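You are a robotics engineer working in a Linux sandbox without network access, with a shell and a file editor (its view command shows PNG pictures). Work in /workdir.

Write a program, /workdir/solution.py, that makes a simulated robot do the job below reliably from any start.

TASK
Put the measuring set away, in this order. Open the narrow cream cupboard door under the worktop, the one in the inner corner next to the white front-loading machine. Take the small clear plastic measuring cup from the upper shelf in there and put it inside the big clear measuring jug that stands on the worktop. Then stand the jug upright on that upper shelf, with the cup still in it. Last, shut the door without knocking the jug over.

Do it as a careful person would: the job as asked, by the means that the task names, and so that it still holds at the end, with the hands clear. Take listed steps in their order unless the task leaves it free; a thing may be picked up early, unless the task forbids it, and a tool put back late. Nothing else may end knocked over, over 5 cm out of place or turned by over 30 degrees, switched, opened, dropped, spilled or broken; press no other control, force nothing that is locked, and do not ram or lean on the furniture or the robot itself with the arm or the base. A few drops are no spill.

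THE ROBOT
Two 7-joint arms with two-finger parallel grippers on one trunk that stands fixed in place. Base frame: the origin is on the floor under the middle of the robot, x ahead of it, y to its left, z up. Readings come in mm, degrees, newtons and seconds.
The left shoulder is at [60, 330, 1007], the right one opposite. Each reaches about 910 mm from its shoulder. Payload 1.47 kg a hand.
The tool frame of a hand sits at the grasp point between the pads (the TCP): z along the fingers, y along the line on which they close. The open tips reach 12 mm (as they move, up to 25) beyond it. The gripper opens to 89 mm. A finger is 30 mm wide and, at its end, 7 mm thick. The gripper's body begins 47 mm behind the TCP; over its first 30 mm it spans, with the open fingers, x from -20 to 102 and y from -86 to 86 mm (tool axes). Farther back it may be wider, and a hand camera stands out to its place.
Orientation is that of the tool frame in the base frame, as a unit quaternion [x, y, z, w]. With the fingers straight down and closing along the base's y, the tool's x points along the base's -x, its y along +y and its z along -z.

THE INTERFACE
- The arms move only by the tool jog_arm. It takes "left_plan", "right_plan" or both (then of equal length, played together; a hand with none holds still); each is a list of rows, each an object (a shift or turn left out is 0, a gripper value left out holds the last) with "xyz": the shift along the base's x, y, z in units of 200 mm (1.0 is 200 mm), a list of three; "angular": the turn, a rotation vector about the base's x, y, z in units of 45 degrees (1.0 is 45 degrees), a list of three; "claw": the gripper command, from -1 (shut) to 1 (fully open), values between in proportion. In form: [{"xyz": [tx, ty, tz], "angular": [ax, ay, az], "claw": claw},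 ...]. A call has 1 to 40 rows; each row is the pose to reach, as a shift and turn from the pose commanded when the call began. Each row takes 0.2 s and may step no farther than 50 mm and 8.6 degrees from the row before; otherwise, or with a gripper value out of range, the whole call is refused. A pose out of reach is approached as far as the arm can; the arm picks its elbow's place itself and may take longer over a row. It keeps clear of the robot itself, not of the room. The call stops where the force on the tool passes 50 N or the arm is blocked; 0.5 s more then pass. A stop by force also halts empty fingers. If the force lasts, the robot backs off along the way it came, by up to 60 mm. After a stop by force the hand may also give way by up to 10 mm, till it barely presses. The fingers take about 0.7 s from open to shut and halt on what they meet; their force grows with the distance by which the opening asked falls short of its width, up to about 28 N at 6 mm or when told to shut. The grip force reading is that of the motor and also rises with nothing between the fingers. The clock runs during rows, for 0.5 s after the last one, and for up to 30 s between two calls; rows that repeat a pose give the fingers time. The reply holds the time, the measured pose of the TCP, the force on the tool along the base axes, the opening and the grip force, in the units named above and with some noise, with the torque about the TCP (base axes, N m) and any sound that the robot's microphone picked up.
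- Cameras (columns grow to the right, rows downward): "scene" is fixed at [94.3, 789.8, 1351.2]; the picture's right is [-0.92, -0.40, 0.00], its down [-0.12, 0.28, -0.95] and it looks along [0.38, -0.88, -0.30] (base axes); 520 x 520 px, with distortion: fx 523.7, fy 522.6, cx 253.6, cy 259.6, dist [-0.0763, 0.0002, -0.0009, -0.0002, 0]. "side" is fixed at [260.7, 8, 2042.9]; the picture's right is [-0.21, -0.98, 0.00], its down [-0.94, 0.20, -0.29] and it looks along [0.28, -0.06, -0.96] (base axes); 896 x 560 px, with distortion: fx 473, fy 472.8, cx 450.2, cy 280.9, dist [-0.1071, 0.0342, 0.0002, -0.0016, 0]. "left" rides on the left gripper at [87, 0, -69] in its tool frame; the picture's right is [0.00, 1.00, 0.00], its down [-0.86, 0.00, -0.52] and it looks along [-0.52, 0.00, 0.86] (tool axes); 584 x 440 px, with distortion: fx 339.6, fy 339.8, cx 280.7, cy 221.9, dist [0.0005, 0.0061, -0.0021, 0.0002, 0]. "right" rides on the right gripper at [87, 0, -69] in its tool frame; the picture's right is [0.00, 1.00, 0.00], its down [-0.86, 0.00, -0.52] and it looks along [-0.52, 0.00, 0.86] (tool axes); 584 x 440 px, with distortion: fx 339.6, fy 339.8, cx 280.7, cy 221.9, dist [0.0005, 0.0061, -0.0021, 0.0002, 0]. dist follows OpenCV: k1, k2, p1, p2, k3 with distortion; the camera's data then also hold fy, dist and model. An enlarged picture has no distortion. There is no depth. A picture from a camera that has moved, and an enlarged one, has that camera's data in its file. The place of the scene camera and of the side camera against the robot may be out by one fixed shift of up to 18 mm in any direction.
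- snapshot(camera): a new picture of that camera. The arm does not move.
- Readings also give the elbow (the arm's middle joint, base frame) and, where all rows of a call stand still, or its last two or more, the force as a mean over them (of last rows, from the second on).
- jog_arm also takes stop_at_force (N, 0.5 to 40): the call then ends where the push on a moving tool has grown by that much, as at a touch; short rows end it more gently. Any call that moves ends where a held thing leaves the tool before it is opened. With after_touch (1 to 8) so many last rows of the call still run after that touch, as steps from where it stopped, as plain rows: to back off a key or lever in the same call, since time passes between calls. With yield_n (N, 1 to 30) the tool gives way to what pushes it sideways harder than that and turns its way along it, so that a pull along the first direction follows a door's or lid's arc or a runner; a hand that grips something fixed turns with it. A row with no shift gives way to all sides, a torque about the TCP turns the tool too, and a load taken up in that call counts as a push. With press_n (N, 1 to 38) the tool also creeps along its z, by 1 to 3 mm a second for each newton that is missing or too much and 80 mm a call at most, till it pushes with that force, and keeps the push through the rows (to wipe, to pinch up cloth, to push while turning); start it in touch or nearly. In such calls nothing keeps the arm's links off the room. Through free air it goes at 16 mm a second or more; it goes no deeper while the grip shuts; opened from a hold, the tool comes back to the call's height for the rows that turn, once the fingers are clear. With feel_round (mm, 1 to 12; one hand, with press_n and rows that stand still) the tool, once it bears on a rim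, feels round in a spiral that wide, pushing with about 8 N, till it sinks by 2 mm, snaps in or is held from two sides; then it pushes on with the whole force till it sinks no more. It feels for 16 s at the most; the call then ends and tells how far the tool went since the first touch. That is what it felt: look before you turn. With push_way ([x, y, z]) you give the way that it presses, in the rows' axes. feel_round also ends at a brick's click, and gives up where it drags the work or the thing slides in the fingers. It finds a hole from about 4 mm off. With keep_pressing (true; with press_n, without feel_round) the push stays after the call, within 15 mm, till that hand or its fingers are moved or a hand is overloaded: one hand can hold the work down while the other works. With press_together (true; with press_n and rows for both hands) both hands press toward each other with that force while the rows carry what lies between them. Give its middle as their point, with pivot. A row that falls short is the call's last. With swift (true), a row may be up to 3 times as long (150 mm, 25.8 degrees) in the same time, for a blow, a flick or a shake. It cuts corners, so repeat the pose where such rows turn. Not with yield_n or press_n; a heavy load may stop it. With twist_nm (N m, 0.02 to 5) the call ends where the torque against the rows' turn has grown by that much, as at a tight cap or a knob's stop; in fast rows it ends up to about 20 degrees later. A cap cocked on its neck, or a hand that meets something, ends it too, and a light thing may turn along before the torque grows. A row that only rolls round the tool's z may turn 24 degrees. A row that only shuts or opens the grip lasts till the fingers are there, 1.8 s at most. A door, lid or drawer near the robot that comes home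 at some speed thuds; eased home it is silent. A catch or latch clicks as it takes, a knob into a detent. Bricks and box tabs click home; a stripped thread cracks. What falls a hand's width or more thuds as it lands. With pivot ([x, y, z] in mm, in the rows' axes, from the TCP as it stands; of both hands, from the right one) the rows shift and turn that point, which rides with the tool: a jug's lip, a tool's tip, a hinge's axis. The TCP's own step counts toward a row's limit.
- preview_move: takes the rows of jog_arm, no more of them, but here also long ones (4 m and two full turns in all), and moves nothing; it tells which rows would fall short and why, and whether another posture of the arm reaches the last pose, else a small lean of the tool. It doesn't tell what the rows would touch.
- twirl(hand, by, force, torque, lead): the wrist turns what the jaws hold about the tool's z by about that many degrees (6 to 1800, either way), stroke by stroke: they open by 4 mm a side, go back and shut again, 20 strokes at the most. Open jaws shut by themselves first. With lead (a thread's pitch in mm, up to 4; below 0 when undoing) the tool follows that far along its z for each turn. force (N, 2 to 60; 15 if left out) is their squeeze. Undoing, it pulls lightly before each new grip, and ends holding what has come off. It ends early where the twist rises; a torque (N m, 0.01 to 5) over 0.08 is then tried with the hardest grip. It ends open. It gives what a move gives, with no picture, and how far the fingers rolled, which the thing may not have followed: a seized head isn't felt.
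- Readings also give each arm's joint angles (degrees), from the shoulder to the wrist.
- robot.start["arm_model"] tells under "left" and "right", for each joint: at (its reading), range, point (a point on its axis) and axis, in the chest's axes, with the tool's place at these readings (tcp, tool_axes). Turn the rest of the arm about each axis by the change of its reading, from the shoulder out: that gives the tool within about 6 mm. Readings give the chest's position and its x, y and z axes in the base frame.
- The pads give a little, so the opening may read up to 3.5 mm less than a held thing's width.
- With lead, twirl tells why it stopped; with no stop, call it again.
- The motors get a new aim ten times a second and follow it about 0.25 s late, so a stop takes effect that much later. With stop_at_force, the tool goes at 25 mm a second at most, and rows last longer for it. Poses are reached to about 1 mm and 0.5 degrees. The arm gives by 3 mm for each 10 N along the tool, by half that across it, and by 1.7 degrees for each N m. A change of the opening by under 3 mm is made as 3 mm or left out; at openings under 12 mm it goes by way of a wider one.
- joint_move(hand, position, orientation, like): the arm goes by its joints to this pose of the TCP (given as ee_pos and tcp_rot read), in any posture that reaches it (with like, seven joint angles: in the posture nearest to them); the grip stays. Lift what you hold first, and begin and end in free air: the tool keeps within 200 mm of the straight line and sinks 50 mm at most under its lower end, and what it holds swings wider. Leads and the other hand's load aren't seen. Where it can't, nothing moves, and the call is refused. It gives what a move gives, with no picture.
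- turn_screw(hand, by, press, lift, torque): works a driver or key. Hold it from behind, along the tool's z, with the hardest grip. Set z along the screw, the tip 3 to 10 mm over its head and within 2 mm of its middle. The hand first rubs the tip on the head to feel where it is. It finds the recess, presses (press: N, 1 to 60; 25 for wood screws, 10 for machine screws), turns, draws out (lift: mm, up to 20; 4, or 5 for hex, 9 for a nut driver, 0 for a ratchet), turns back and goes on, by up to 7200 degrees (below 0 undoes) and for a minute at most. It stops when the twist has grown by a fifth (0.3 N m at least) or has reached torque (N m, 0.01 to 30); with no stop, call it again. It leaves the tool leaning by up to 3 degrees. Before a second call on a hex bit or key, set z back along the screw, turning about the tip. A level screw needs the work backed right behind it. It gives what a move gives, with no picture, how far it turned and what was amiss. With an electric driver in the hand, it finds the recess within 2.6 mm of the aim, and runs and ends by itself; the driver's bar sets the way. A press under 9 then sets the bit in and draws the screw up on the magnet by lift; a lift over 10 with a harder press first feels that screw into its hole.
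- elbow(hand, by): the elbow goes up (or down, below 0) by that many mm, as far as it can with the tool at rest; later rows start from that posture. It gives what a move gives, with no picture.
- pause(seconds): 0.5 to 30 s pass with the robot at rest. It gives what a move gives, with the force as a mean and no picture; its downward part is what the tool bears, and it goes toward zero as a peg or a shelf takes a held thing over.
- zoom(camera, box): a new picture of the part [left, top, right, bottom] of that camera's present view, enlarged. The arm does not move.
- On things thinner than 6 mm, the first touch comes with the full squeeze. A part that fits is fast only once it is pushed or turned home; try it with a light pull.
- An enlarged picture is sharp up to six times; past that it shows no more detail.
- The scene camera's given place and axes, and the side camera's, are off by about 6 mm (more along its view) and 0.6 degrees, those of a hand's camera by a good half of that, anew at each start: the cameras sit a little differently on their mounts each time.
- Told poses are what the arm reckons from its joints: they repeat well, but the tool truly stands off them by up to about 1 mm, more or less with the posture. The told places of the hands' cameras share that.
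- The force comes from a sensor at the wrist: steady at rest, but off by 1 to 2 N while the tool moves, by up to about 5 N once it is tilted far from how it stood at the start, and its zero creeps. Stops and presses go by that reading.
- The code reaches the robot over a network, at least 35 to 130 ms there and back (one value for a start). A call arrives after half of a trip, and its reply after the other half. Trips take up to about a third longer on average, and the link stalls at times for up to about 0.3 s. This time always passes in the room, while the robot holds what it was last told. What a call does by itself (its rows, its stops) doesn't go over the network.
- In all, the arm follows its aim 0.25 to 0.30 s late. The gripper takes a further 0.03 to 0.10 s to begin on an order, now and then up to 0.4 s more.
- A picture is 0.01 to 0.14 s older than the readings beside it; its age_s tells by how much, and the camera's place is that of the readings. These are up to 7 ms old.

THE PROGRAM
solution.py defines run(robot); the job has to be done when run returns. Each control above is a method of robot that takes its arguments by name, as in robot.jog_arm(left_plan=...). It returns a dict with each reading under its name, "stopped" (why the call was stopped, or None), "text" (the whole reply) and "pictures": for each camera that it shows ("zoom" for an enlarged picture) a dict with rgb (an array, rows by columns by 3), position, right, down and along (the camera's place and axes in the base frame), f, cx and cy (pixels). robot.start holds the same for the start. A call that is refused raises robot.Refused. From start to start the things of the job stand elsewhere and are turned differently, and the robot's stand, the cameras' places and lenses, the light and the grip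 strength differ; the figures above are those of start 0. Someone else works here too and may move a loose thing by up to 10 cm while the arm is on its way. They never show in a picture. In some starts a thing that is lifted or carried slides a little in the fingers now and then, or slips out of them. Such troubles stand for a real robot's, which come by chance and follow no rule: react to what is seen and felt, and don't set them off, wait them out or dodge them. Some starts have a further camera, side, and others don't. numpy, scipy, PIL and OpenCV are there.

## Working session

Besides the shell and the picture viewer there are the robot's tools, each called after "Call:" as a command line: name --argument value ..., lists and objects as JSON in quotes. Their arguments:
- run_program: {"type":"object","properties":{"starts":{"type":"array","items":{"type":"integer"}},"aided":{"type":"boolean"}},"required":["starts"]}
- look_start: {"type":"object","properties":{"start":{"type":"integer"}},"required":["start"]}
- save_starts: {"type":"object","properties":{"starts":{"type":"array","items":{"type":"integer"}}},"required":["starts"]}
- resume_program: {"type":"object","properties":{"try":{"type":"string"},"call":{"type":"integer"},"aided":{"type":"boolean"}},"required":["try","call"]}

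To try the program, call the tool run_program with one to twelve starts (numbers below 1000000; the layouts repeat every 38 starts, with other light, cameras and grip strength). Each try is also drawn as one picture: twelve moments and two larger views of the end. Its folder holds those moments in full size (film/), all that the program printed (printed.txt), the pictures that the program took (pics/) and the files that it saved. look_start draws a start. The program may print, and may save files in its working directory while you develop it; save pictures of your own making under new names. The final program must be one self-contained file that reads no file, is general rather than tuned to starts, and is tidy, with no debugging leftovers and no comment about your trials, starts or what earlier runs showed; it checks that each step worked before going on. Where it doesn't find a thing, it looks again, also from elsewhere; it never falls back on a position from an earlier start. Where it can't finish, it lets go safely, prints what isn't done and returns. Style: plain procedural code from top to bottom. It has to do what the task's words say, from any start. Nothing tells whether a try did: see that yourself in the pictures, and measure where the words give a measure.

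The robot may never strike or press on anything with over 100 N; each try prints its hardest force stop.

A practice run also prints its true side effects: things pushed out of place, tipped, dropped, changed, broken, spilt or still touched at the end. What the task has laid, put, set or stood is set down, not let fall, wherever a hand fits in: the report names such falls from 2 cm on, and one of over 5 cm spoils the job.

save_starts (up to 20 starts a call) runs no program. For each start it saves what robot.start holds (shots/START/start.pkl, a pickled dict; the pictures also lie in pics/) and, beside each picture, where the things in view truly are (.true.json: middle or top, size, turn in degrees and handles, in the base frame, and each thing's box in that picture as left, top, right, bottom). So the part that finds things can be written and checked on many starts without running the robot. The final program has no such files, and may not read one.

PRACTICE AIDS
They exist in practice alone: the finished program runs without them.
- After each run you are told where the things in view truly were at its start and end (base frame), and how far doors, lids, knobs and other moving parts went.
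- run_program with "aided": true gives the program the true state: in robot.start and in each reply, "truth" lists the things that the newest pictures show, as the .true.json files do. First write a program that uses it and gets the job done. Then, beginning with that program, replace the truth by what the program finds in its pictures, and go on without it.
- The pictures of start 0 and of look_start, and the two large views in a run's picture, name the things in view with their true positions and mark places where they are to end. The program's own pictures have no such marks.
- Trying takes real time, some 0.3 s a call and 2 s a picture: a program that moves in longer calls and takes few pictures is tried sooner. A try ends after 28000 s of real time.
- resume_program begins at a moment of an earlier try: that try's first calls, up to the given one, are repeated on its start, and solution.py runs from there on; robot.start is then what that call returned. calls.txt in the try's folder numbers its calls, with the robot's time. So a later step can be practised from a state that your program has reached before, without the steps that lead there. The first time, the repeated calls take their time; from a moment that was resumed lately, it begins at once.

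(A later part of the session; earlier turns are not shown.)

Call:
run_program --starts '[222,223,224,225,226,227,228,229,230,231,232,233]'

```text
start 222: the program ran to its end; ended at 655 s after 252 calls; force stops 0; side effects: none; picture: runs/068_start222/film.png
truly, at the start (base frame, mm): corner cupboard door middle [604.0, -120.0, 530.0], turned to 0.0 degrees (shut 0.0, open 72.0); measuring jug middle [624.0, -352.0, 1008.0], turned 96.0 degrees
truly, at the end (base frame, mm): corner cupboard door middle [604.0, -120.0, 530.0], turned to -0.0 degrees (shut 0.0, open 72.0); egg water measure middle [739.0, -254.0, 575.0], turned 131.0 degrees; measuring jug middle [726.0, -242.0, 605.0], turned 132.0 degrees; top corner cupboard shelf top [823.0, -337.0, 533.0], turned -135.0 degrees
truly, parts that move: corner cupboard door turns from 0 (shut) to 72 (open) degrees: 0 at the start, 0 to 70.3 on the way, -0 at the end; tumble dryer start button slides from 0 (shut) to 2 (open) mm: -0 at the start, -0 to -0 on the way, -0 at the end; tumble dryer power button slides from 0 (shut) to 2 (open) mm: -0 at the start, -0 to -0 on the way, -0 at the end; tumble dryer programme dial turns from 0 (shut) to 300 (open) degrees: -0 at the start, -0 to -0 on the way, -0 at the end; dishwasher door turns from 0 (shut) to 88 (open) degrees: -0 at the start, -0 to -0 on the way, -0 at the end; tumble dryer door turns from 0 (shut) to 100 (open) degrees: 0 at the start, 0 to 0 on the way, 0 at the end

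start 223: the program ran to its end; ended at 318 s after 128 calls; force stops 0; side effects: measuring jug tipped; measuring jug was dropped, not set down; picture: runs/068_start223/film.png
truly, at the start (base frame, mm): corner cupboard door middle [675.0, -49.0, 530.0], turned to 0.0 degrees (shut 0.0, open 72.0); measuring jug middle [760.0, -251.0, 1008.0], turned 21.0 degrees
truly, at the end (base frame, mm): corner cupboard door middle [631.0, 156.0, 530.0], turned to 69.9 degrees (shut 0.0, open 72.0); egg water measure middle [537.0, -272.0, 959.0], turned 23.0 degrees; measuring jug middle [534.0, -298.0, 984.0], turned -150.0 degrees
truly, parts that move: corner cupboard door turns from 0 (shut) to 72 (open) degrees: 0 at the start, 0 to 69.9 on the way, 69.9 at the end; tumble dryer start button slides from 0 (shut) to 2 (open) mm: -0 at the start, -0 to -0 on the way, -0 at the end; tumble dryer power button slides from 0 (shut) to 2 (open) mm: -0 at the start, -0 to -0 on the way, -0 at the end; tumble dryer programme dial turns from 0 (shut) to 300 (open) degrees: -0 at the start, -0 to -0 on the way, -0 at the end; tumble dryer door turns from 0 (shut) to 100 (open) degrees: 0 at the start, 0 to 0 on the way, 0 at the end
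Not done: stand the jug on the shelf; shut the door

start 224: the program ran to its end; ended at 451 s after 167 calls; force stops 0; side effects: none; picture: runs/068_start224/film.png
truly, at the start (base frame, mm): corner cupboard door middle [604.0, -190.0, 530.0], turned to 0.0 degrees (shut 0.0, open 72.0); measuring jug middle [722.0, -229.0, 1008.0], turned 14.0 degrees
truly, at the end (base frame, mm): corner cupboard door middle [604.0, -190.0, 530.0], turned to -0.0 degrees (shut 0.0, open 72.0); egg water measure middle [748.0, -321.0, 575.0], turned -7.0 degrees; measuring jug middle [734.0, -316.0, 605.0], turned 153.0 degrees; top corner cupboard shelf top [823.0, -408.0, 533.0], turned -135.0 degrees
truly, parts that move: corner cupboard door turns from 0 (shut) to 72 (open) degrees: 0 at the start, 0 to 70.4 on the way, -0 at the end; tumble dryer programme dial turns from 0 (shut) to 300 (open) degrees: -0 at the start, -0 to -0 on the way, -0 at the end; tumble dryer power button slides from 0 (shut) to 2 (open) mm: -0 at the start, -0 to -0 on the way, -0 at the end; tumble dryer start button slides from 0 (shut) to 2 (open) mm: -0 at the start, -0 to -0 on the way, -0 at the end; tumble dryer door turns from 0 (shut) to 100 (open) degrees: 0 at the start, 0 to 0 on the way, 0 at the end

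start 225: the program ran to its end; ended at 640 s after 254 calls; force stops 0; side effects: none; picture: runs/068_start225/film.png
truly, at the start (base frame, mm): corner cupboard door middle [604.0, -190.0, 530.0], turned to 0.0 degrees (shut 0.0, open 72.0); measuring jug middle [781.0, -214.0, 1008.0], turned 87.0 degrees
truly, at the end (base frame, mm): corner cupboard door middle [604.0, -190.0, 530.0], turned to -0.0 degrees (shut 0.0, open 72.0); egg water measure middle [730.0, -300.0, 575.0], turned 31.0 degrees; measuring jug middle [720.0, -286.0, 605.0], turned 132.0 degrees; top corner cupboard shelf top [823.0, -408.0, 533.0], turned -135.0 degrees
truly, parts that move: corner cupboard door turns from 0 (shut) to 72 (open) degrees: 0 at the start, 0 to 70.3 on the way, -0 at the end; tumble dryer power button slides from 0 (shut) to 2 (open) mm: -0 at the start, -0 to -0 on the way, -0 at the end; tumble dryer start button slides from 0 (shut) to 2 (open) mm: -0 at the start, -0 to -0 on the way, -0 at the end; tumble dryer programme dial turns from 0 (shut) to 300 (open) degrees: -0 at the start, -0 to -0 on the way, -0 at the end; tumble dryer door turns from 0 (shut) to 100 (open) degrees: 0 at the start, 0 to 0 on the way, 0 at the end; dishwasher door turns from 0 (shut) to 88 (open) degrees: -0 at the start, -0 to -0 on the way, -0 at the end

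start 226: the program ran to its end; ended at 686 s after 286 calls; force stops 0; side effects: none; picture: runs/068_start226/film.png
truly, at the start (base frame, mm): corner cupboard door middle [675.0, -120.0, 530.0], turned to 0.0 degrees (shut 0.0, open 72.0); measuring jug middle [746.0, -149.0, 1008.0], turned -110.0 degrees
truly, at the end (base frame, mm): corner cupboard door middle [675.0, -120.0, 530.0], turned to -0.0 degrees (shut 0.0, open 72.0); egg water measure middle [810.0, -250.0, 575.0], turned -174.0 degrees; measuring jug middle [795.0, -239.0, 605.0], turned 145.0 degrees; top corner cupboard shelf top [893.0, -338.0, 533.0], turned -135.0 degrees
truly, parts that move: corner cupboard door turns from 0 (shut) to 72 (open) degrees: 0 at the start, 0 to 69.1 on the way, -0 at the end; tumble dryer start button slides from 0 (shut) to 2 (open) mm: -0 at the start, -0 to -0 on the way, -0 at the end; tumble dryer power button slides from 0 (shut) to 2 (open) mm: -0 at the start, -0 to -0 on the way, -0 at the end; tumble dryer programme dial turns from 0 (shut) to 300 (open) degrees: -0 at the start, -0 to -0 on the way, -0 at the end; dishwasher door turns from 0 (shut) to 88 (open) degrees: -0 at the start, -0 to -0 on the way, -0 at the end; tumble dryer door turns from 0 (shut) to 100 (open) degrees: 0 at the start, 0 to 0 on the way, 0 at the end

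start 227: the program ran to its end; ended at 440 s after 179 calls; force stops 0; side effects: none; picture: runs/068_start227/film.png
truly, at the start (base frame, mm): corner cupboard door middle [604.0, -120.0, 530.0], turned to 0.0 degrees (shut 0.0, open 72.0); measuring jug middle [678.0, -332.0, 1008.0], turned -9.0 degrees
truly, at the end (base frame, mm): corner cupboard door middle [604.0, -120.0, 530.0], turned to -0.0 degrees (shut 0.0, open 72.0); egg water measure middle [722.0, -254.0, 575.0], turned 115.0 degrees; measuring jug middle [714.0, -238.0, 605.0], turned 133.0 degrees; top corner cupboard shelf top [823.0, -337.0, 533.0], turned -135.0 degrees
truly, parts that move: corner cupboard door turns from 0 (shut) to 72 (open) degrees: 0 at the start, 0 to 69.6 on the way, -0 at the end; tumble dryer start button slides from 0 (shut) to 2 (open) mm: -0 at the start, -0 to -0 on the way, -0 at the end; tumble dryer power button slides from 0 (shut) to 2 (open) mm: -0 at the start, -0 to -0 on the way, -0 at the end; tumble dryer programme dial turns from 0 (shut) to 300 (open) degrees: -0 at the start, -0 to -0 on the way, -0 at the end; dishwasher door turns from 0 (shut) to 88 (open) degrees: -0 at the start, -0 to -0 on the way, -0 at the end; tumble dryer door turns from 0 (shut) to 100 (open) degrees: 0 at the start, 0 to 0 on the way, 0 at the end

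start 228: the program ran to its end; ended at 413 s after 150 calls; force stops 0; side effects: none; picture: runs/068_start228/film.png
truly, at the start (base frame, mm): corner cupboard door middle [604.0, -120.0, 530.0], turned to 0.0 degrees (shut 0.0, open 72.0); measuring jug middle [779.0, -139.0, 1008.0], turned 95.0 degrees; potted thyme middle [558.0, -431.0, 1046.0], turned -135.0 degrees
truly, at the end (base frame, mm): corner cupboard door middle [604.0, -120.0, 530.0], turned to -0.0 degrees (shut 0.0, open 72.0); egg water measure middle [701.0, -226.0, 575.0], turned 125.0 degrees; measuring jug middle [686.0, -218.0, 605.0], turned 142.0 degrees; top corner cupboard shelf top [823.0, -337.0, 533.0], turned -135.0 degrees
truly, parts that move: corner cupboard door turns from 0 (shut) to 72 (open) degrees: 0 at the start, 0 to 70 on the way, -0 at the end; tumble dryer programme dial turns from 0 (shut) to 300 (open) degrees: -0 at the start, -0 to -0 on the way, -0 at the end; tumble dryer power button slides from 0 (shut) to 2 (open) mm: -0 at the start, -0 to -0 on the way, -0 at the end; tumble dryer start button slides from 0 (shut) to 2 (open) mm: -0 at the start, -0 to -0 on the way, -0 at the end; washing machine start button slides from 0 (shut) to 2 (open) mm: -0 at the start, -0 to -0 on the way, -0 at the end; tumble dryer door turns from 0 (shut) to 100 (open) degrees: 0 at the start, 0 to 0 on the way, 0 at the end; dishwasher door turns from 0 (shut) to 88 (open) degrees: -0 at the start, -0 to -0 on the way, -0 at the end

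start 229: the program ran to its end; ended at 1462 s after 691 calls; force stops 0; side effects: none; picture: runs/068_start229/film.png
truly, at the start (base frame, mm): corner cupboard door middle [604.0, -190.0, 530.0], turned to 0.0 degrees (shut 0.0, open 72.0); measuring jug middle [652.0, -425.0, 1008.0], turned 160.0 degrees
truly, at the end (base frame, mm): corner cupboard door middle [604.0, -190.0, 530.0], turned to -0.0 degrees (shut 0.0, open 72.0); egg water measure middle [727.0, -305.0, 557.0], turned 54.0 degrees; measuring jug middle [707.0, -306.0, 605.0], turned 157.0 degrees; top corner cupboard shelf top [823.0, -408.0, 533.0], turned -135.0 degrees
truly, parts that move: corner cupboard door turns from 0 (shut) to 72 (open) degrees: 0 at the start, 0 to 70.1 on the way, -0 at the end; tumble dryer start button slides from 0 (shut) to 2 (open) mm: -0 at the start, -0 to -0 on the way, -0 at the end; tumble dryer power button slides from 0 (shut) to 2 (open) mm: -0 at the start, -0 to -0 on the way, -0 at the end; tumble dryer programme dial turns from 0 (shut) to 300 (open) degrees: -0 at the start, -0 to -0 on the way, -0 at the end; tumble dryer door turns from 0 (shut) to 100 (open) degrees: 0 at the start, 0 to 0 on the way, 0 at the end; dishwasher door turns from 0 (shut) to 88 (open) degrees: -0 at the start, -0 to -0 on the way, -0 at the end

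start 230: the program ran to its end; ended at 532 s after 200 calls; force stops 0; side effects: none; picture: runs/068_start230/film.png
truly, at the start (base frame, mm): corner cupboard door middle [816.0, -190.0, 530.0], turned to 0.0 degrees (shut 0.0, open 72.0); measuring jug middle [626.0, -443.0, 1008.0], turned 145.0 degrees
truly, at the end (base frame, mm): corner cupboard door middle [816.0, -190.0, 530.0], turned to -0.0 degrees (shut 0.0, open 72.0); egg water measure middle [923.0, -314.0, 575.0], turned 178.0 degrees; measuring jug middle [908.0, -305.0, 605.0], turned 154.0 degrees
truly, parts that move: corner cupboard door turns from 0 (shut) to 72 (open) degrees: 0 at the start, 0 to 69.7 on the way, -0 at the end; tumble dryer start button slides from 0 (shut) to 2 (open) mm: -0 at the start, -0 to -0 on the way, -0 at the end; tumble dryer power button slides from 0 (shut) to 2 (open) mm: -0 at the start, -0 to -0 on the way, -0 at the end; tumble dryer programme dial turns from 0 (shut) to 300 (open) degrees: -0 at the start, -0 to -0 on the way, -0 at the end; tumble dryer door turns from 0 (shut) to 100 (open) degrees: 0 at the start, 0 to 0 on the way, 0 at the end; dishwasher door turns from 0 (shut) to 88 (open) degrees: -0 at the start, -0 to -0 on the way, -0 at the end; washing machine start button slides from 0 (shut) to 2 (open) mm: -0 at the start, -0 to -0 on the way, -0 at the end

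start 231: the program ran to its end; ended at 371 s after 152 calls; force stops 0; side effects: none; picture: runs/068_start231/film.png
truly, at the start (base frame, mm): corner cupboard door middle [604.0, -190.0, 530.0], turned to 0.0 degrees (shut 0.0, open 72.0); measuring jug middle [755.0, -468.0, 1008.0], turned -127.0 degrees
truly, at the end (base frame, mm): corner cupboard door middle [604.0, -190.0, 530.0], turned to -0.0 degrees (shut 0.0, open 72.0); egg water measure middle [750.0, -342.0, 575.0], turned -89.0 degrees; measuring jug middle [734.0, -330.0, 605.0], turned 130.0 degrees
truly, parts that move: corner cupboard door turns from 0 (shut) to 72 (open) degrees: 0 at the start, 0 to 69.8 on the way, -0 at the end; tumble dryer power button slides from 0 (shut) to 2 (open) mm: -0 at the start, -0 to -0 on the way, -0 at the end; tumble dryer start button slides from 0 (shut) to 2 (open) mm: -0 at the start, -0 to -0 on the way, -0 at the end; tumble dryer programme dial turns from 0 (shut) to 300 (open) degrees: -0 at the start, -0 to -0 on the way, -0 at the end; tumble dryer door turns from 0 (shut) to 100 (open) degrees: 0 at the start, 0 to 0 on the way, 0 at the end; dishwasher door turns from 0 (shut) to 88 (open) degrees: -0 at the start, -0 to -0 on the way, -0 at the end

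start 232: the program ran to its end; ended at 404 s after 163 calls; force stops 0; side effects: none; picture: runs/068_start232/film.png
truly, at the start (base frame, mm): corner cupboard door middle [604.0, -120.0, 530.0], turned to 0.0 degrees (shut 0.0, open 72.0); measuring jug middle [642.0, -237.0, 1008.0], turned -163.0 degrees
truly, at the end (base frame, mm): corner cupboard door middle [604.0, -120.0, 530.0], turned to -0.0 degrees (shut 0.0, open 72.0); egg water measure middle [732.0, -248.0, 575.0], turned -150.0 degrees; measuring jug middle [718.0, -239.0, 605.0], turned 161.0 degrees; top corner cupboard shelf top [823.0, -337.0, 533.0], turned -135.0 degrees
truly, parts that move: corner cupboard door turns from 0 (shut) to 72 (open) degrees: 0 at the start, 0 to 69.9 on the way, -0 at the end; tumble dryer programme dial turns from 0 (shut) to 300 (open) degrees: -0 at the start, -0 to -0 on the way, -0 at the end; tumble dryer power button slides from 0 (shut) to 2 (open) mm: -0 at the start, -0 to -0 on the way, -0 at the end; tumble dryer start button slides from 0 (shut) to 2 (open) mm: -0 at the start, -0 to -0 on the way, -0 at the end; tumble dryer door turns from 0 (shut) to 100 (open) degrees: 0 at the start, 0 to 0 on the way, 0 at the end; dishwasher door turns from 0 (shut) to 88 (open) degrees: -0 at the start, -0 to -0 on the way, -0 at the end

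start 233: the program ran to its end; ended at 689 s after 252 calls; force stops 0; side effects: none; picture: runs/068_start233/film.png
truly, at the start (base frame, mm): corner cupboard door middle [604.0, -120.0, 530.0], turned to 0.0 degrees (shut 0.0, open 72.0); measuring jug middle [824.0, -247.0, 1008.0], turned 59.0 degrees
truly, at the end (base frame, mm): corner cupboard door middle [604.0, -120.0, 530.0], turned to -0.0 degrees (shut 0.0, open 72.0); egg water measure middle [728.0, -269.0, 575.0], turned 27.0 degrees; measuring jug middle [716.0, -256.0, 605.0], turned 133.0 degrees; top corner cupboard shelf top [823.0, -337.0, 533.0], turned -135.0 degrees
truly, parts that move: corner cupboard door turns from 0 (shut) to 72 (open) degrees: 0 at the start, 0 to 70.3 on the way, -0 at the end; tumble dryer power button slides from 0 (shut) to 2 (open) mm: -0 at the start, -0 to -0 on the way, -0 at the end; tumble dryer start button slides from 0 (shut) to 2 (open) mm: -0 at the start, -0 to -0 on the way, -0 at the end; tumble dryer programme dial turns from 0 (shut) to 300 (open) degrees: -0 at the start, -0 to -0 on the way, -0 at the end; tumble dryer door turns from 0 (shut) to 100 (open) degrees: 0 at the start, 0 to 0 on the way, 0 at the end; dishwasher door turns from 0 (shut) to 88 (open) degrees: -0 at the start, -0 to -0 on the way, -0 at the end
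```

```bash
cd /workdir; md5sum solution.py dev/main.py; cat runs/068_start223/printed.txt; tail -45 runs/068_start223/calls.txt | tr '\n' ';'; echo; ls runs/068_start223/pics | tail -30; ls runs/068_start223/film; cat runs/068_start229/printed.txt
```

```text
e4873537340de5586a15661e0097e493  solution.py
e4873537340de5586a15661e0097e493  dev/main.py
Not done: stand the jug on the shelf; shut the door
84 218.6 s jog_arm;85 221.2 s jog_arm;86 221.3 s snapshot;87 221.9 s zoom;88 228.7 s jog_arm;89 231.3 s jog_arm;90 235.0 s jog_arm;91 239.8 s jog_arm;92 240.7 s jog_arm;93 240.9 s snapshot;94 242.9 s jog_arm;95 247.8 s jog_arm;96 249.2 s jog_arm;97 249.3 s snapshot;98 252.7 s jog_arm;99 252.8 s snapshot;100 259.1 s jog_arm;101 259.2 s snapshot;102 262.4 s jog_arm;103 264.4 s jog_arm;104 266.0 s jog_arm;105 268.8 s jog_arm;106 268.9 s snapshot;107 269.1 s snapshot;108 270.2 s zoom;109 274.4 s jog_arm;110 274.5 s snapshot;111 275.6 s zoom;112 279.9 s jog_arm;113 280.1 s snapshot;114 281.2 s zoom;115 288.5 s jog_arm;116 288.6 s snapshot;117 289.8 s zoom;118 296.7 s jog_arm;119 297.7 s elbow;120 297.8 s snapshot;121 299.0 s zoom;122 306.0 s jog_arm;123 306.1 s snapshot;124 307.2 s zoom;125 315.5 s jog_arm;126 316.6 s elbow;127 316.7 s snapshot;128 317.8 s zoom;
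135_right.json
135_right.png
136_right.json
136_right.png
137_zoom.json
137_zoom.png
139_right.json
139_right.png
140_zoom.json
140_zoom.png
143_right.json
143_right.png
144_zoom.json
144_zoom.png
146_right.json
146_right.png
147_zoom.json
147_zoom.png
151_right.json
151_right.png
152_zoom.json
152_zoom.png
154_right.json
154_right.png
155_zoom.json
155_zoom.png
159_right.json
159_right.png
160_zoom.json
160_zoom.png
00_0s.png
01_26s.png
02_45s.png
03_66s.png
04_94s.png
05_112s.png
06_133s.png
07_163s.png
08_191s.png
09_231s.png
10_280s.png
11_318s.png
```

View /workdir/runs/068_start223/film.png

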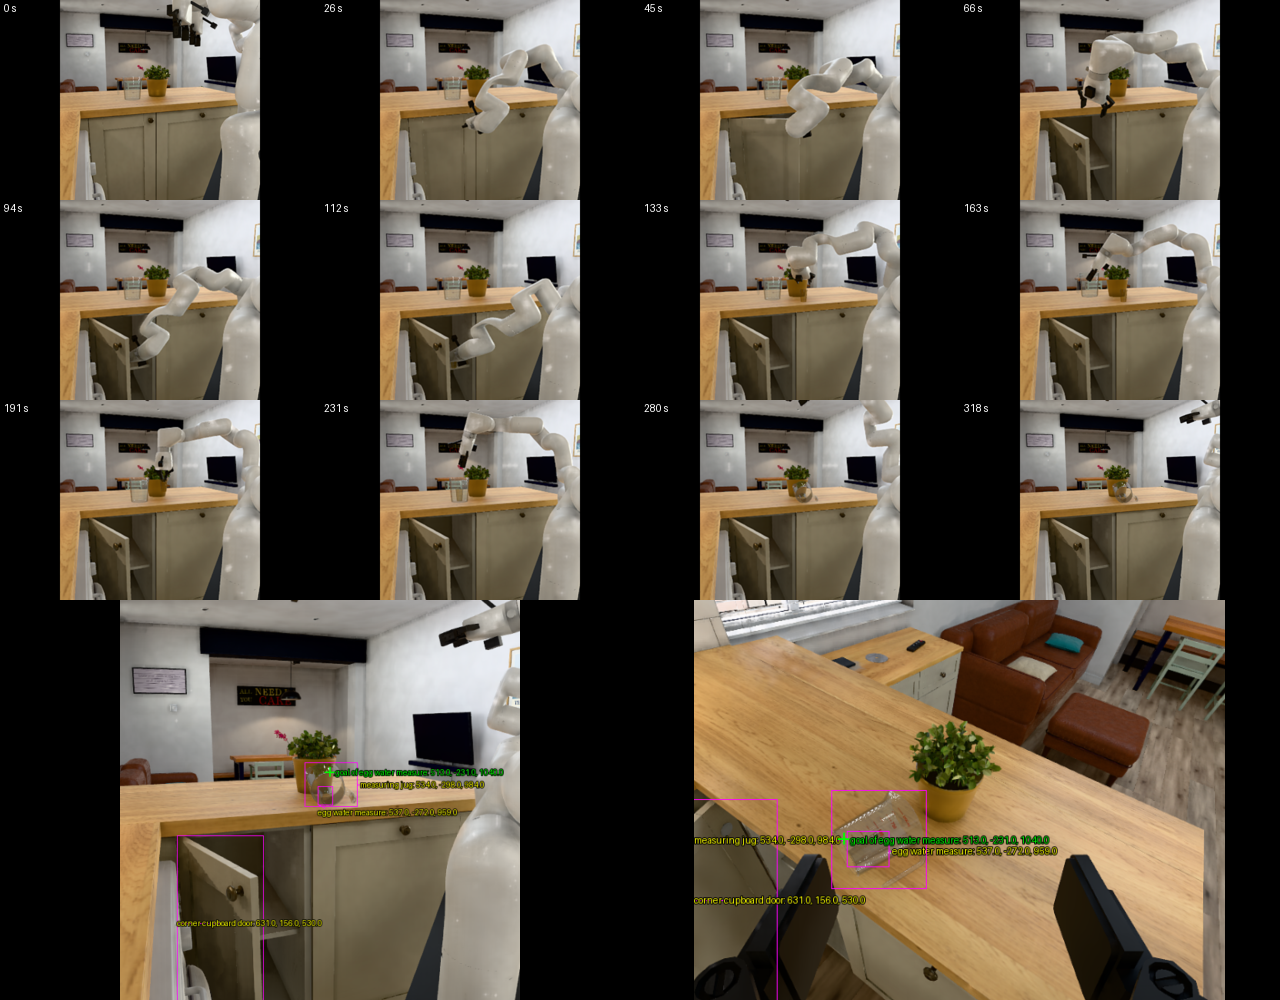

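View /workdir/runs/068_start229/film.png

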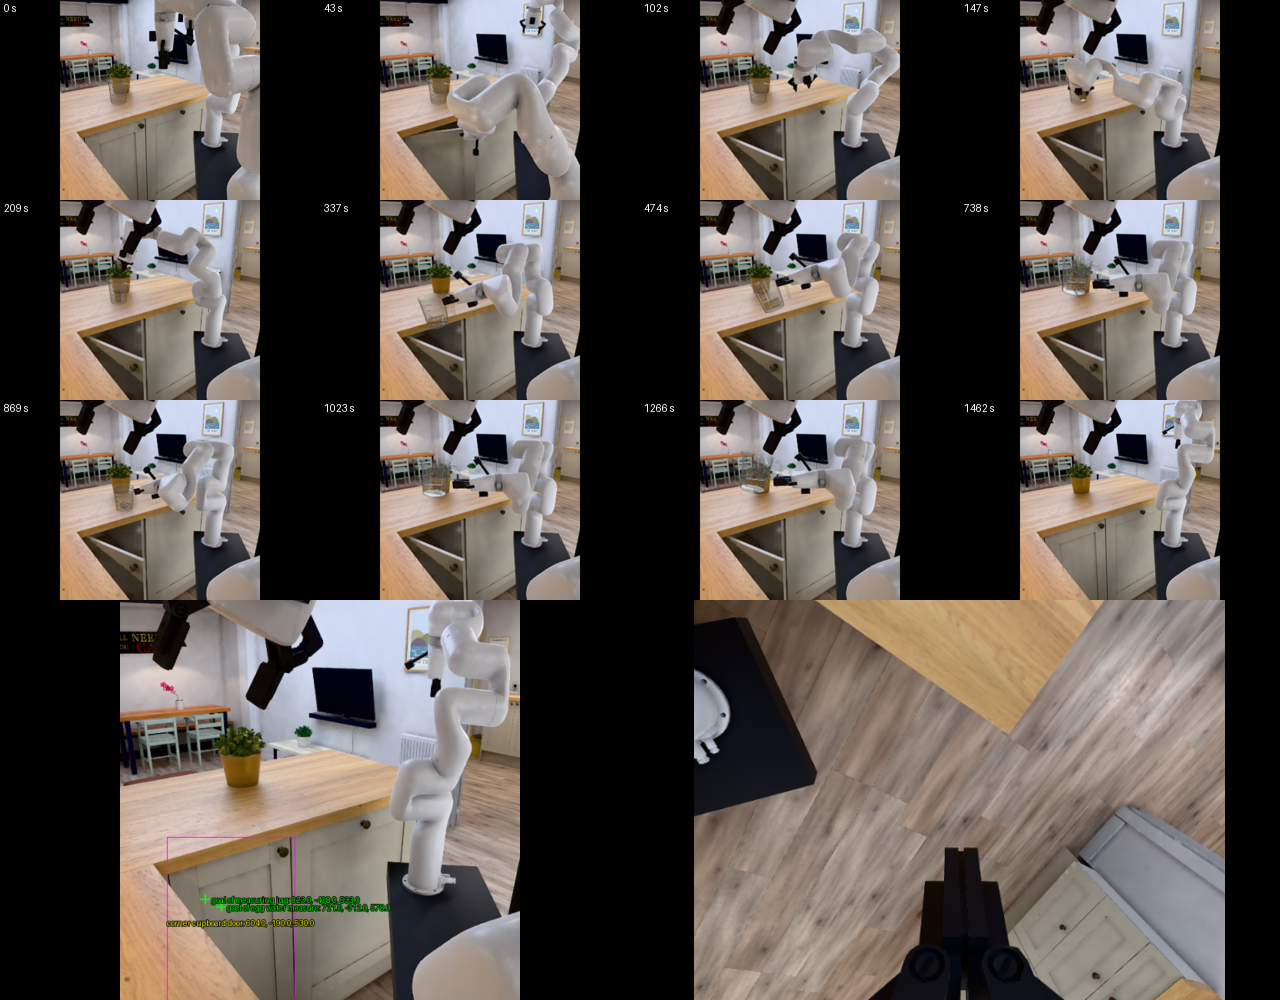

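```bash
cd /workdir/dev; cat pm.py; ls ../runs/068_start223/pics/*.png | xargs -n1 basename | tr '\n' ' '; echo; cat src/70_steps.py
```

```text
"""pm.py RUN names...: montage of the program's pictures"""
import cv2,numpy as np,sys,glob
def mont(run,names,cols=4,S=.7):
    ims=[]
    for n in names:
        f=glob.glob(f'/workdir/runs/{run}/pics/{int(n):03d}_*.png')[0]
        im=cv2.resize(cv2.imread(f),(int(584*S),int(440*S)),interpolation=cv2.INTER_AREA);cv2.putText(im,n,(5,20),0,.6,(0,255,255),2);ims.append(im)
    ims+=[ims[0]*0]*(-len(ims)%cols);cv2.imwrite('m1.png',np.vstack([np.hstack(ims[i:i+cols]) for i in range(0,len(ims),cols)]))
mont(sys.argv[1],sys.argv[2:])
000_left.png 000_right.png 000_scene.png 000_side.png 005_right.png 006_right.png 007_zoom.png 012_right.png 036_right.png 037_zoom.png 044_right.png 045_zoom.png 066_right.png 067_zoom.png 074_right.png 079_right.png 087_right.png 093_right.png 094_zoom.png 099_right.png 106_right.png 112_right.png 113_zoom.png 120_right.png 125_right.png 127_right.png 129_right.png 135_right.png 136_right.png 137_zoom.png 139_right.png 140_zoom.png 143_right.png 144_zoom.png 146_right.png 147_zoom.png 151_right.png 152_zoom.png 154_right.png 155_zoom.png 159_right.png 160_zoom.png 
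# ---------------------------------------------------------------- handling

def aimed_anew(job, side, name, task, way):
    """Look at a thing once more; the way corrected for where it stands now, or None if that won't do."""
    planned = job["things"][name]
    if not locate(job, side, name):
        return None
    corrected = job["things"][name] @ np.linalg.inv(planned) @ way
    near = np.linalg.norm(difference(way[-1], corrected[-1])[0]) < 35
    return corrected if near and still_fits(job, side, task, corrected) else None


def still_fits(job, side, task, way):
    """Whether a corrected way of the task has room enough from the present posture."""
    whole = np.concatenate([between(tool_pose(job, side), way[0], 8, 2), way])
    return task_margins(job, side, {**task, "slack": 0}, whole[None], joints_of(job, side))[0] > LEAST - 4


def carry(job, side, tolerance, maker, *details):
    """Bring the held thing to the beginning of a task; its way, made up for any sag in the grip, or None.

    Where the arm can't make up for all of the sag, up to tolerance degrees of it are left.
    """
    measure_grasp(job, side)
    for attempt in range(5):
        held = name, planned = job["held"]
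        task = options(job, side, maker, planned, *details)
        way = reach_with(job, side, task)
        if not still_held(job, side) or way is None and holds_as(job, side, held):
            break
        if way is not None and (job["sure"][name] or attempt > 1 and maker is worktop_task):
            grasp = job["held"][1]
            task["load"] = maker(job, np.zeros((1, DICE)), grasp, *details)["load"]
            for assumed in [grasp, *between(grasp, planned, 6, 3)][:1 + tolerance // 3]:
                corrected = way @ np.linalg.inv(planned) @ assumed
                if still_fits(job, side, task, corrected[:-1]):
                    return corrected
    return None


def grip(job, side, name, gap):
    """Shut the fingers on a thing, or spread shut ones in it; tells whether they met it where they should."""
    if set_gap(job, side, 0 if gap else SPREAD_GAP) < (33 if gap == CUP_GAP else 3):
        return False
    if name == "cup":
        return True
    seen, clearly = fit_standing(job, snapshot(job, side), name, job["things"][name], (100, 100))
    return not clearly or np.linalg.norm(difference(seen, job["things"][name])[0]) < 25


def take_hold(job, side, name, task, way):
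    """Aim the way down to a thing anew, go down it and grip; the way as it was gone, or None with nothing held."""
    way = aimed_anew(job, side, name, task, way)
    if way is not None:
        arrived = glide(job, side, way[0]) and glide(job, side, way[1:], stop_at_force=4)
        if arrived and grip(job, side, name, task["gap"]):
            job["holder"], job["held"] = side, (name, np.linalg.inv(job["things"].pop(name)) @ way[-1])
            return way
        set_gap(job, side, task["gap"])
        retreat(job, side, way, 12)
    job["sure"][name] = False
    return None


def pick(job, side, name, task):
    """Grip a thing and lift it, the jug straight up where there is room; tells whether it is in the hand."""
    park(job, SIDES[side == "left"])
    way = reach_with(job, side, task)
    if way is None:
        return False
    last = take_hold(job, side, name, task, way[-4:]) if glide(job, side, way[:-3]) else None
    if last is not None:
        job["restaged"] = 0
        upright = from_above(last[-1], 90)
        retreat(job, side, upright if name == "jug" and still_fits(job, side, task, upright[::-1]) else last, 12)
    if len(way) > 4:
        retreat(job, side, way[:-3])
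    return still_held(job, side)


def opening_for(job, side):
    """The gap at which the held thing comes free."""
    return JUG_GAP if job["held"][0] == "jug" else CUP_GAP if gap_of(job, side) > SPREAD_GAP + 5 else 0


def set_down(job, side, way):
    """Lower the held thing along the way until it stands, and let go; tells whether it stood where it should."""
    glide(job, side, [*way, shift(z=-22) @ way[-1]], 5, stop_at_force=7 if job["held"][0] == "jug" else 2.5)
    arrived = still_held(job, side) and np.linalg.norm(difference(tool_pose(job, side), way[-1])[0]) < 35
    if arrived:
        set_gap(job, side, opening_for(job, side))
        (name, grasp), job["held"] = job["held"], None
        stands = way[-1] @ np.linalg.inv(grasp)
        job["things"][name] = shift(*stands[:3, 3]) @ spin("z", heading_of(stands[:, 0]))
    return arrived


def lower(job, side, way):
    """Carry the held thing along the way, set it down and draw back; tells whether that was done."""
    carried = glide(job, side, way[:-3], 20, stop_at_force=8)
    done = still_held(job, side) and carried and set_down(job, side, way[-3:])
    retreat(job, side, way)
    return done


def cover_and_draw(job, side):
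    """With the jug in the hand, cover the cup and draw it to the handy spot; the rim may meet the shelf early."""
    way = carry(job, side, 0, cover_task, 0)
    if way is None and still_held(job, side):
        way = carry(job, side, 0, cover_task, SLACK)
    if way is None:
        return
    job["sure"]["cup"] = False
    down, onward = np.split(way, [LEAD_IN + 4])
    if glide(job, side, down[:-3], 12, stop_at_force=8):
        glide(job, side, down[-3:], 5, stop_at_force=5)
    short = np.linalg.norm(difference(tool_pose(job, side), down[-1])[0])
    if short > 12:
        retreat(job, side, down, 12)
        return
    if not (glide(job, side, shift(z=short) @ onward, 8, stop_at_force=8)
            or glide(job, side, shift(z=70) @ tool_pose(job, side), 8, stop_at_force=8)):
        retreat(job, side, way, 8)
    job["things"]["cup"] = job["handy spot"]


def look_closely_at_cup(job, side):
    """Find the cup anew, from nearer by and in line with the middle of the doorway."""
    cup = job["things"]["cup"][:3, 3] + [0, 0, CUP_HEIGHT / 2]
    yaws = heading_of(cup - [-60, WALLS.mean() - 30, 0]) + np.array([-12, 12])
    if reach_with(job, side, options(job, side, look_task, cup, (230, 420), yaws, (25, 60))) is not None:
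        locate(job, side, "cup")
    return job["sure"]["cup"]


def set_aside(job, side):
    """Stand the held thing on the worktop; tells whether it stands there."""
    name = job["held"][0]
    way = carry(job, side, 15, worktop_task, name)
    return way is not None and lower(job, side, way) and locate(job, side, name)


def let_go(job):
    """Stand on the worktop whatever a hand still holds, or at least lay it there; tells whether both hands are free."""
    side = job["holder"]
    for _ in range(2):
        if job["held"] is not None:
            set_aside(job, side)
    if job["held"] is not None:
        above = tool_pose(job, side)
        over_furniture = apply(above, held_balls(job)[:, :3])[:, 0].mean() > 20
        if over_furniture and not glide(job, side, shift(z=-200) @ above, 5, stop_at_force=7):
            set_gap(job, side, opening_for(job, side))
            lose_hold(job, side)
        glide(job, side, above, 12)
    return job["held"] is None


def cup_is_in_jug(job):
    return np.linalg.norm(difference(job["things"]["cup"], job["things"]["jug"])[0]) < 40


def restage_jug(job, wish, weights):
    """Move and turn the jug toward a pose in which the working arm can do more with it."""
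    job["restaged"] += 1
    tasks = {side: options_alone(job, side, restage_task, wish, weights) for side in SIDES}
    side = max(SIDES, key=lambda side: merits_of(tasks[side]).max() + 15 * (side == job["worker"]))
    park(job, SIDES[side == "left"])
    way = reach_with(job, side, tasks[side])
    if way is not None and take_hold(job, side, "jug", tasks[side], way[:4]) is not None:
        carried = glide(job, side, [shift(z=30) @ tool_pose(job, side), *way[5:-4]], 12)
        if still_held(job, side) and carried:
            set_down(job, side, way[-4:-3])
        glide(job, side, shift(z=way[-1, 2, 3] - tool_pose(job, side)[2, 3]) @ tool_pose(job, side), 20)
        if job["held"] is None:
            locate(job, side, "jug")
    if job["held"] is None:
        park(job, SIDES[job["worker"] == "left"])


def good_enough(job, task):
    """Whether a task has good room, or at least some once moving the jug has not helped."""
    return bool(task) and (task["room"].max() > 2 * LEAST or job["restaged"] > 1)


def bring_jug_within_reach(job):
    """Move the jug to where the working arm can lower the cup into it, with its handle toward the robot."""
    task = options_alone(job, job["worker"], nesting_place_task)
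    if task:
        place = task["ways"][np.argmax(merits_of(task)), -1, :2, 3]
        restage_jug(job, shift(*place, WORKTOP) @ spin("z", heading_of(job["base"][:2, 3] - place)), (2, 0.5))


def leading_on(job, task, held, next_task):
    """The task of taking a thing, cut down to postures from which a route leads on to the next one; or None."""
    if not task or not next_task:
        return None
    side, others = job["worker"], {name: pose for name, pose in job["things"].items() if name != held[0]}
    apart = spatial.distance.cdist(task["begins"][:, 4:], next_task["begins"][:, 4:], "cityblock")
    merits = merits_of(task) + (merits_of(next_task) - np.maximum(apart - 100, 0) / 4).max(1)
    for _ in range(3):
        posture = task["begins"][np.argmax(merits)]
        alike = np.abs(task["begins"] - posture)[:, 3:].max(1) < 25
        holding = {**job, "held": held, "travel gap": 20, "things": others,
                   "reading": {**job["reading"], side + "_joint angles": posture}}
        if merits.max() > -1e3 and plan_route(holding, side, next_task):
            return {**task, **{key: task[key][alike] for key in ("ways", "liking", "begins", "room")}}
        merits[alike] = -1e3
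    return None


def handle_choices(job, holds, maker, *details):
    """Of the holds on the handle, those that let the worker do a task: each grasp with its options."""
    grasps = handle_grasp(*np.transpose(holds))
    choices = [(grasp, options(job, job["worker"], maker, grasp, *details)) for grasp in grasps]
    return [choice for choice in choices if choice[1]]


def take_jug_for(job, choices, turning_over):
    """Take the jug for one of the choices (grasp, task); tells whether it is held. It may be turned round instead."""
    side, job["turning over"] = job["worker"], turning_over
    choices = sorted(choices, key=lambda choice: -merits_of(choice[1]).max())
    good = [choice for choice in choices if choice[1]["room"].max() > 0.7 * min(choices[0][1]["room"].max(), AMPLE)]
    for grasp, task in choices if job["restaged"] > 1 else good:
        take = leading_on(job, options(job, side, jug_task, grasp), ("jug", grasp), task)
        if good_enough(job, take):
            return pick(job, side, "jug", take)
    for grasp, task in choices:
        take = leading_on(job, options(job, side, worktop_task, grasp, "jug"), ("jug", grasp), task)
        if take:
            restage_jug(job, take["ways"][np.argmax(merits_of(take)), -1] @ np.linalg.inv(grasp), (0.25, 1))
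            break
    return False


def choose_worker(job):
    """The arm that has most room at the shelf does the handling; note where it best takes the cup."""
    spots = [shift(x, y, SHELF) for x in (90, 125, 160) for y in (-240, -175)]
    tasks = {side: [options_alone(job, side, cup_side_task, spot) for spot in spots] for side in SIDES}
    side = max(SIDES, key=lambda side: sum(task["room"].max() for task in tasks[side] if task))
    far = np.linalg.norm(difference(np.array(spots), job["things"]["cup"])[0], axis=1)
    job["worker"], job["handy spot"] = side, spots[np.argmax([merits_of(t).max() for t in tasks[side]] - far / 10)]
    park(job, SIDES[side == "left"])


def draw_cup_near(job, holds, slack):
    """Borrow the jug to draw the cup to where the fingers get round it; False if it doesn't reach in these holds."""
    side, choices = job["worker"], handle_choices(job, holds, cover_task, slack)
    if choices and take_jug_for(job, choices, True):
        cover_and_draw(job, side)
        if still_held(job, side):
            set_aside(job, side)
    job["turning over"] = False
    return bool(choices)


def move_cup(job, task):
    """Take the cup by its sides and stand it on a handy place of the worktop."""
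    side = job["worker"]
    held = "cup", np.linalg.inv(job["things"]["cup"]) @ task["ways"][np.argmax(task["room"]), -1]
    if pick(job, side, "cup", leading_on(job, task, held, options(job, side, worktop_task, held[1], "cup"))):
        set_aside(job, side)


def fetch_cup(job):
    """Take the cup from the shelf and stand it on the worktop, or draw it nearer; False if it is out of all reach."""
    side = job["worker"]
    task = options(job, side, cup_side_task, job["things"]["cup"])
    if merits_of(task).max() < 2.4 * LEAST:
        if not look_closely_at_cup(job, side) or draw_cup_near(job, DRAWING_HOLDS, -LEAST / 2):
            return True
        task = options(job, side, cup_side_task, job["things"]["cup"])
    if not task:
        return draw_cup_near(job, DRAWING_HOLDS + [FINGERTIP_HOLD], SLACK)
    move_cup(job, task)
    return True


def nesting_hand(job):
    """The hand that can bring the cup from the worktop into the jug as they stand, or None."""
    for side in sorted(SIDES, key=lambda side: side != job["worker"]):
        if all(good_enough(job, options_alone(job, side, maker)) for maker in (into_jug_task, cup_top_task)):
            return side
    return None


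def rearrange(job):
    """Move the cup if the working arm can't well dip into it where it stands, or else the jug."""
    side, cup = job["worker"], job["things"]["cup"]
    handy = good_enough(job, options_alone(job, side, cup_top_task))
    task = None if handy else options_alone(job, side, cup_side_task, cup)
    if task:
        move_cup(job, task)
    else:
        bring_jug_within_reach(job)


def lower_cup_into_jug(job, side):
    """Take the cup from the worktop on the spread fingers and stand it in the jug."""
    if not (pick(job, side, "cup", options_alone(job, side, cup_top_task)) and cup_on_fingers(job, side)):
        return
    for _ in range(3):
        task = options(job, side, into_jug_task)
        way = reach_with(job, side, task)
        way = None if way is None else aimed_anew(job, side, "jug", task, way)
        if way is not None and lower(job, side, way):
            locate(job, side, "cup")
        if not (still_held(job, side) and job["sure"]["jug"]):
            break
    if still_held(job, side):
        set_aside(job, side)


def nest_cup(job):
    """Bring the cup from the shelf into the jug."""
    patience = 20
    while let_go(job) and know(job, "jug") and know(job, "cup"):
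        if job["worker"] is None:
            choose_worker(job)
        if cup_is_in_jug(job):
            del job["things"]["cup"]
            park(job, SIDES[job["worker"] == "left"])
            return True
        if patience <= 0:
            break
        patience -= 1
        if in_cupboard(job["things"]["cup"]):
            if not fetch_cup(job):
                patience -= 6
        elif side := nesting_hand(job):
            lower_cup_into_jug(job, side)
        else:
            rearrange(job)
    return False


def shelve_jug(job):
    """Stand the jug on the upper shelf."""
    side, choices = job["worker"], handle_choices(job, SHELVING_HOLDS, shelf_task)
    for _ in range(8 if choices else 0):
        if not (let_go(job) and know(job, "jug")):
            return False
        if take_jug_for(job, choices, False):
            way = carry(job, side, 15, shelf_task)
            if way is not None and lower(job, side, way):
                return (locate(job, side, "jug") or know(job, "jug")) and in_cupboard(job["things"]["jug"])
            if still_held(job, side):
                set_aside(job, side)
    return False
```

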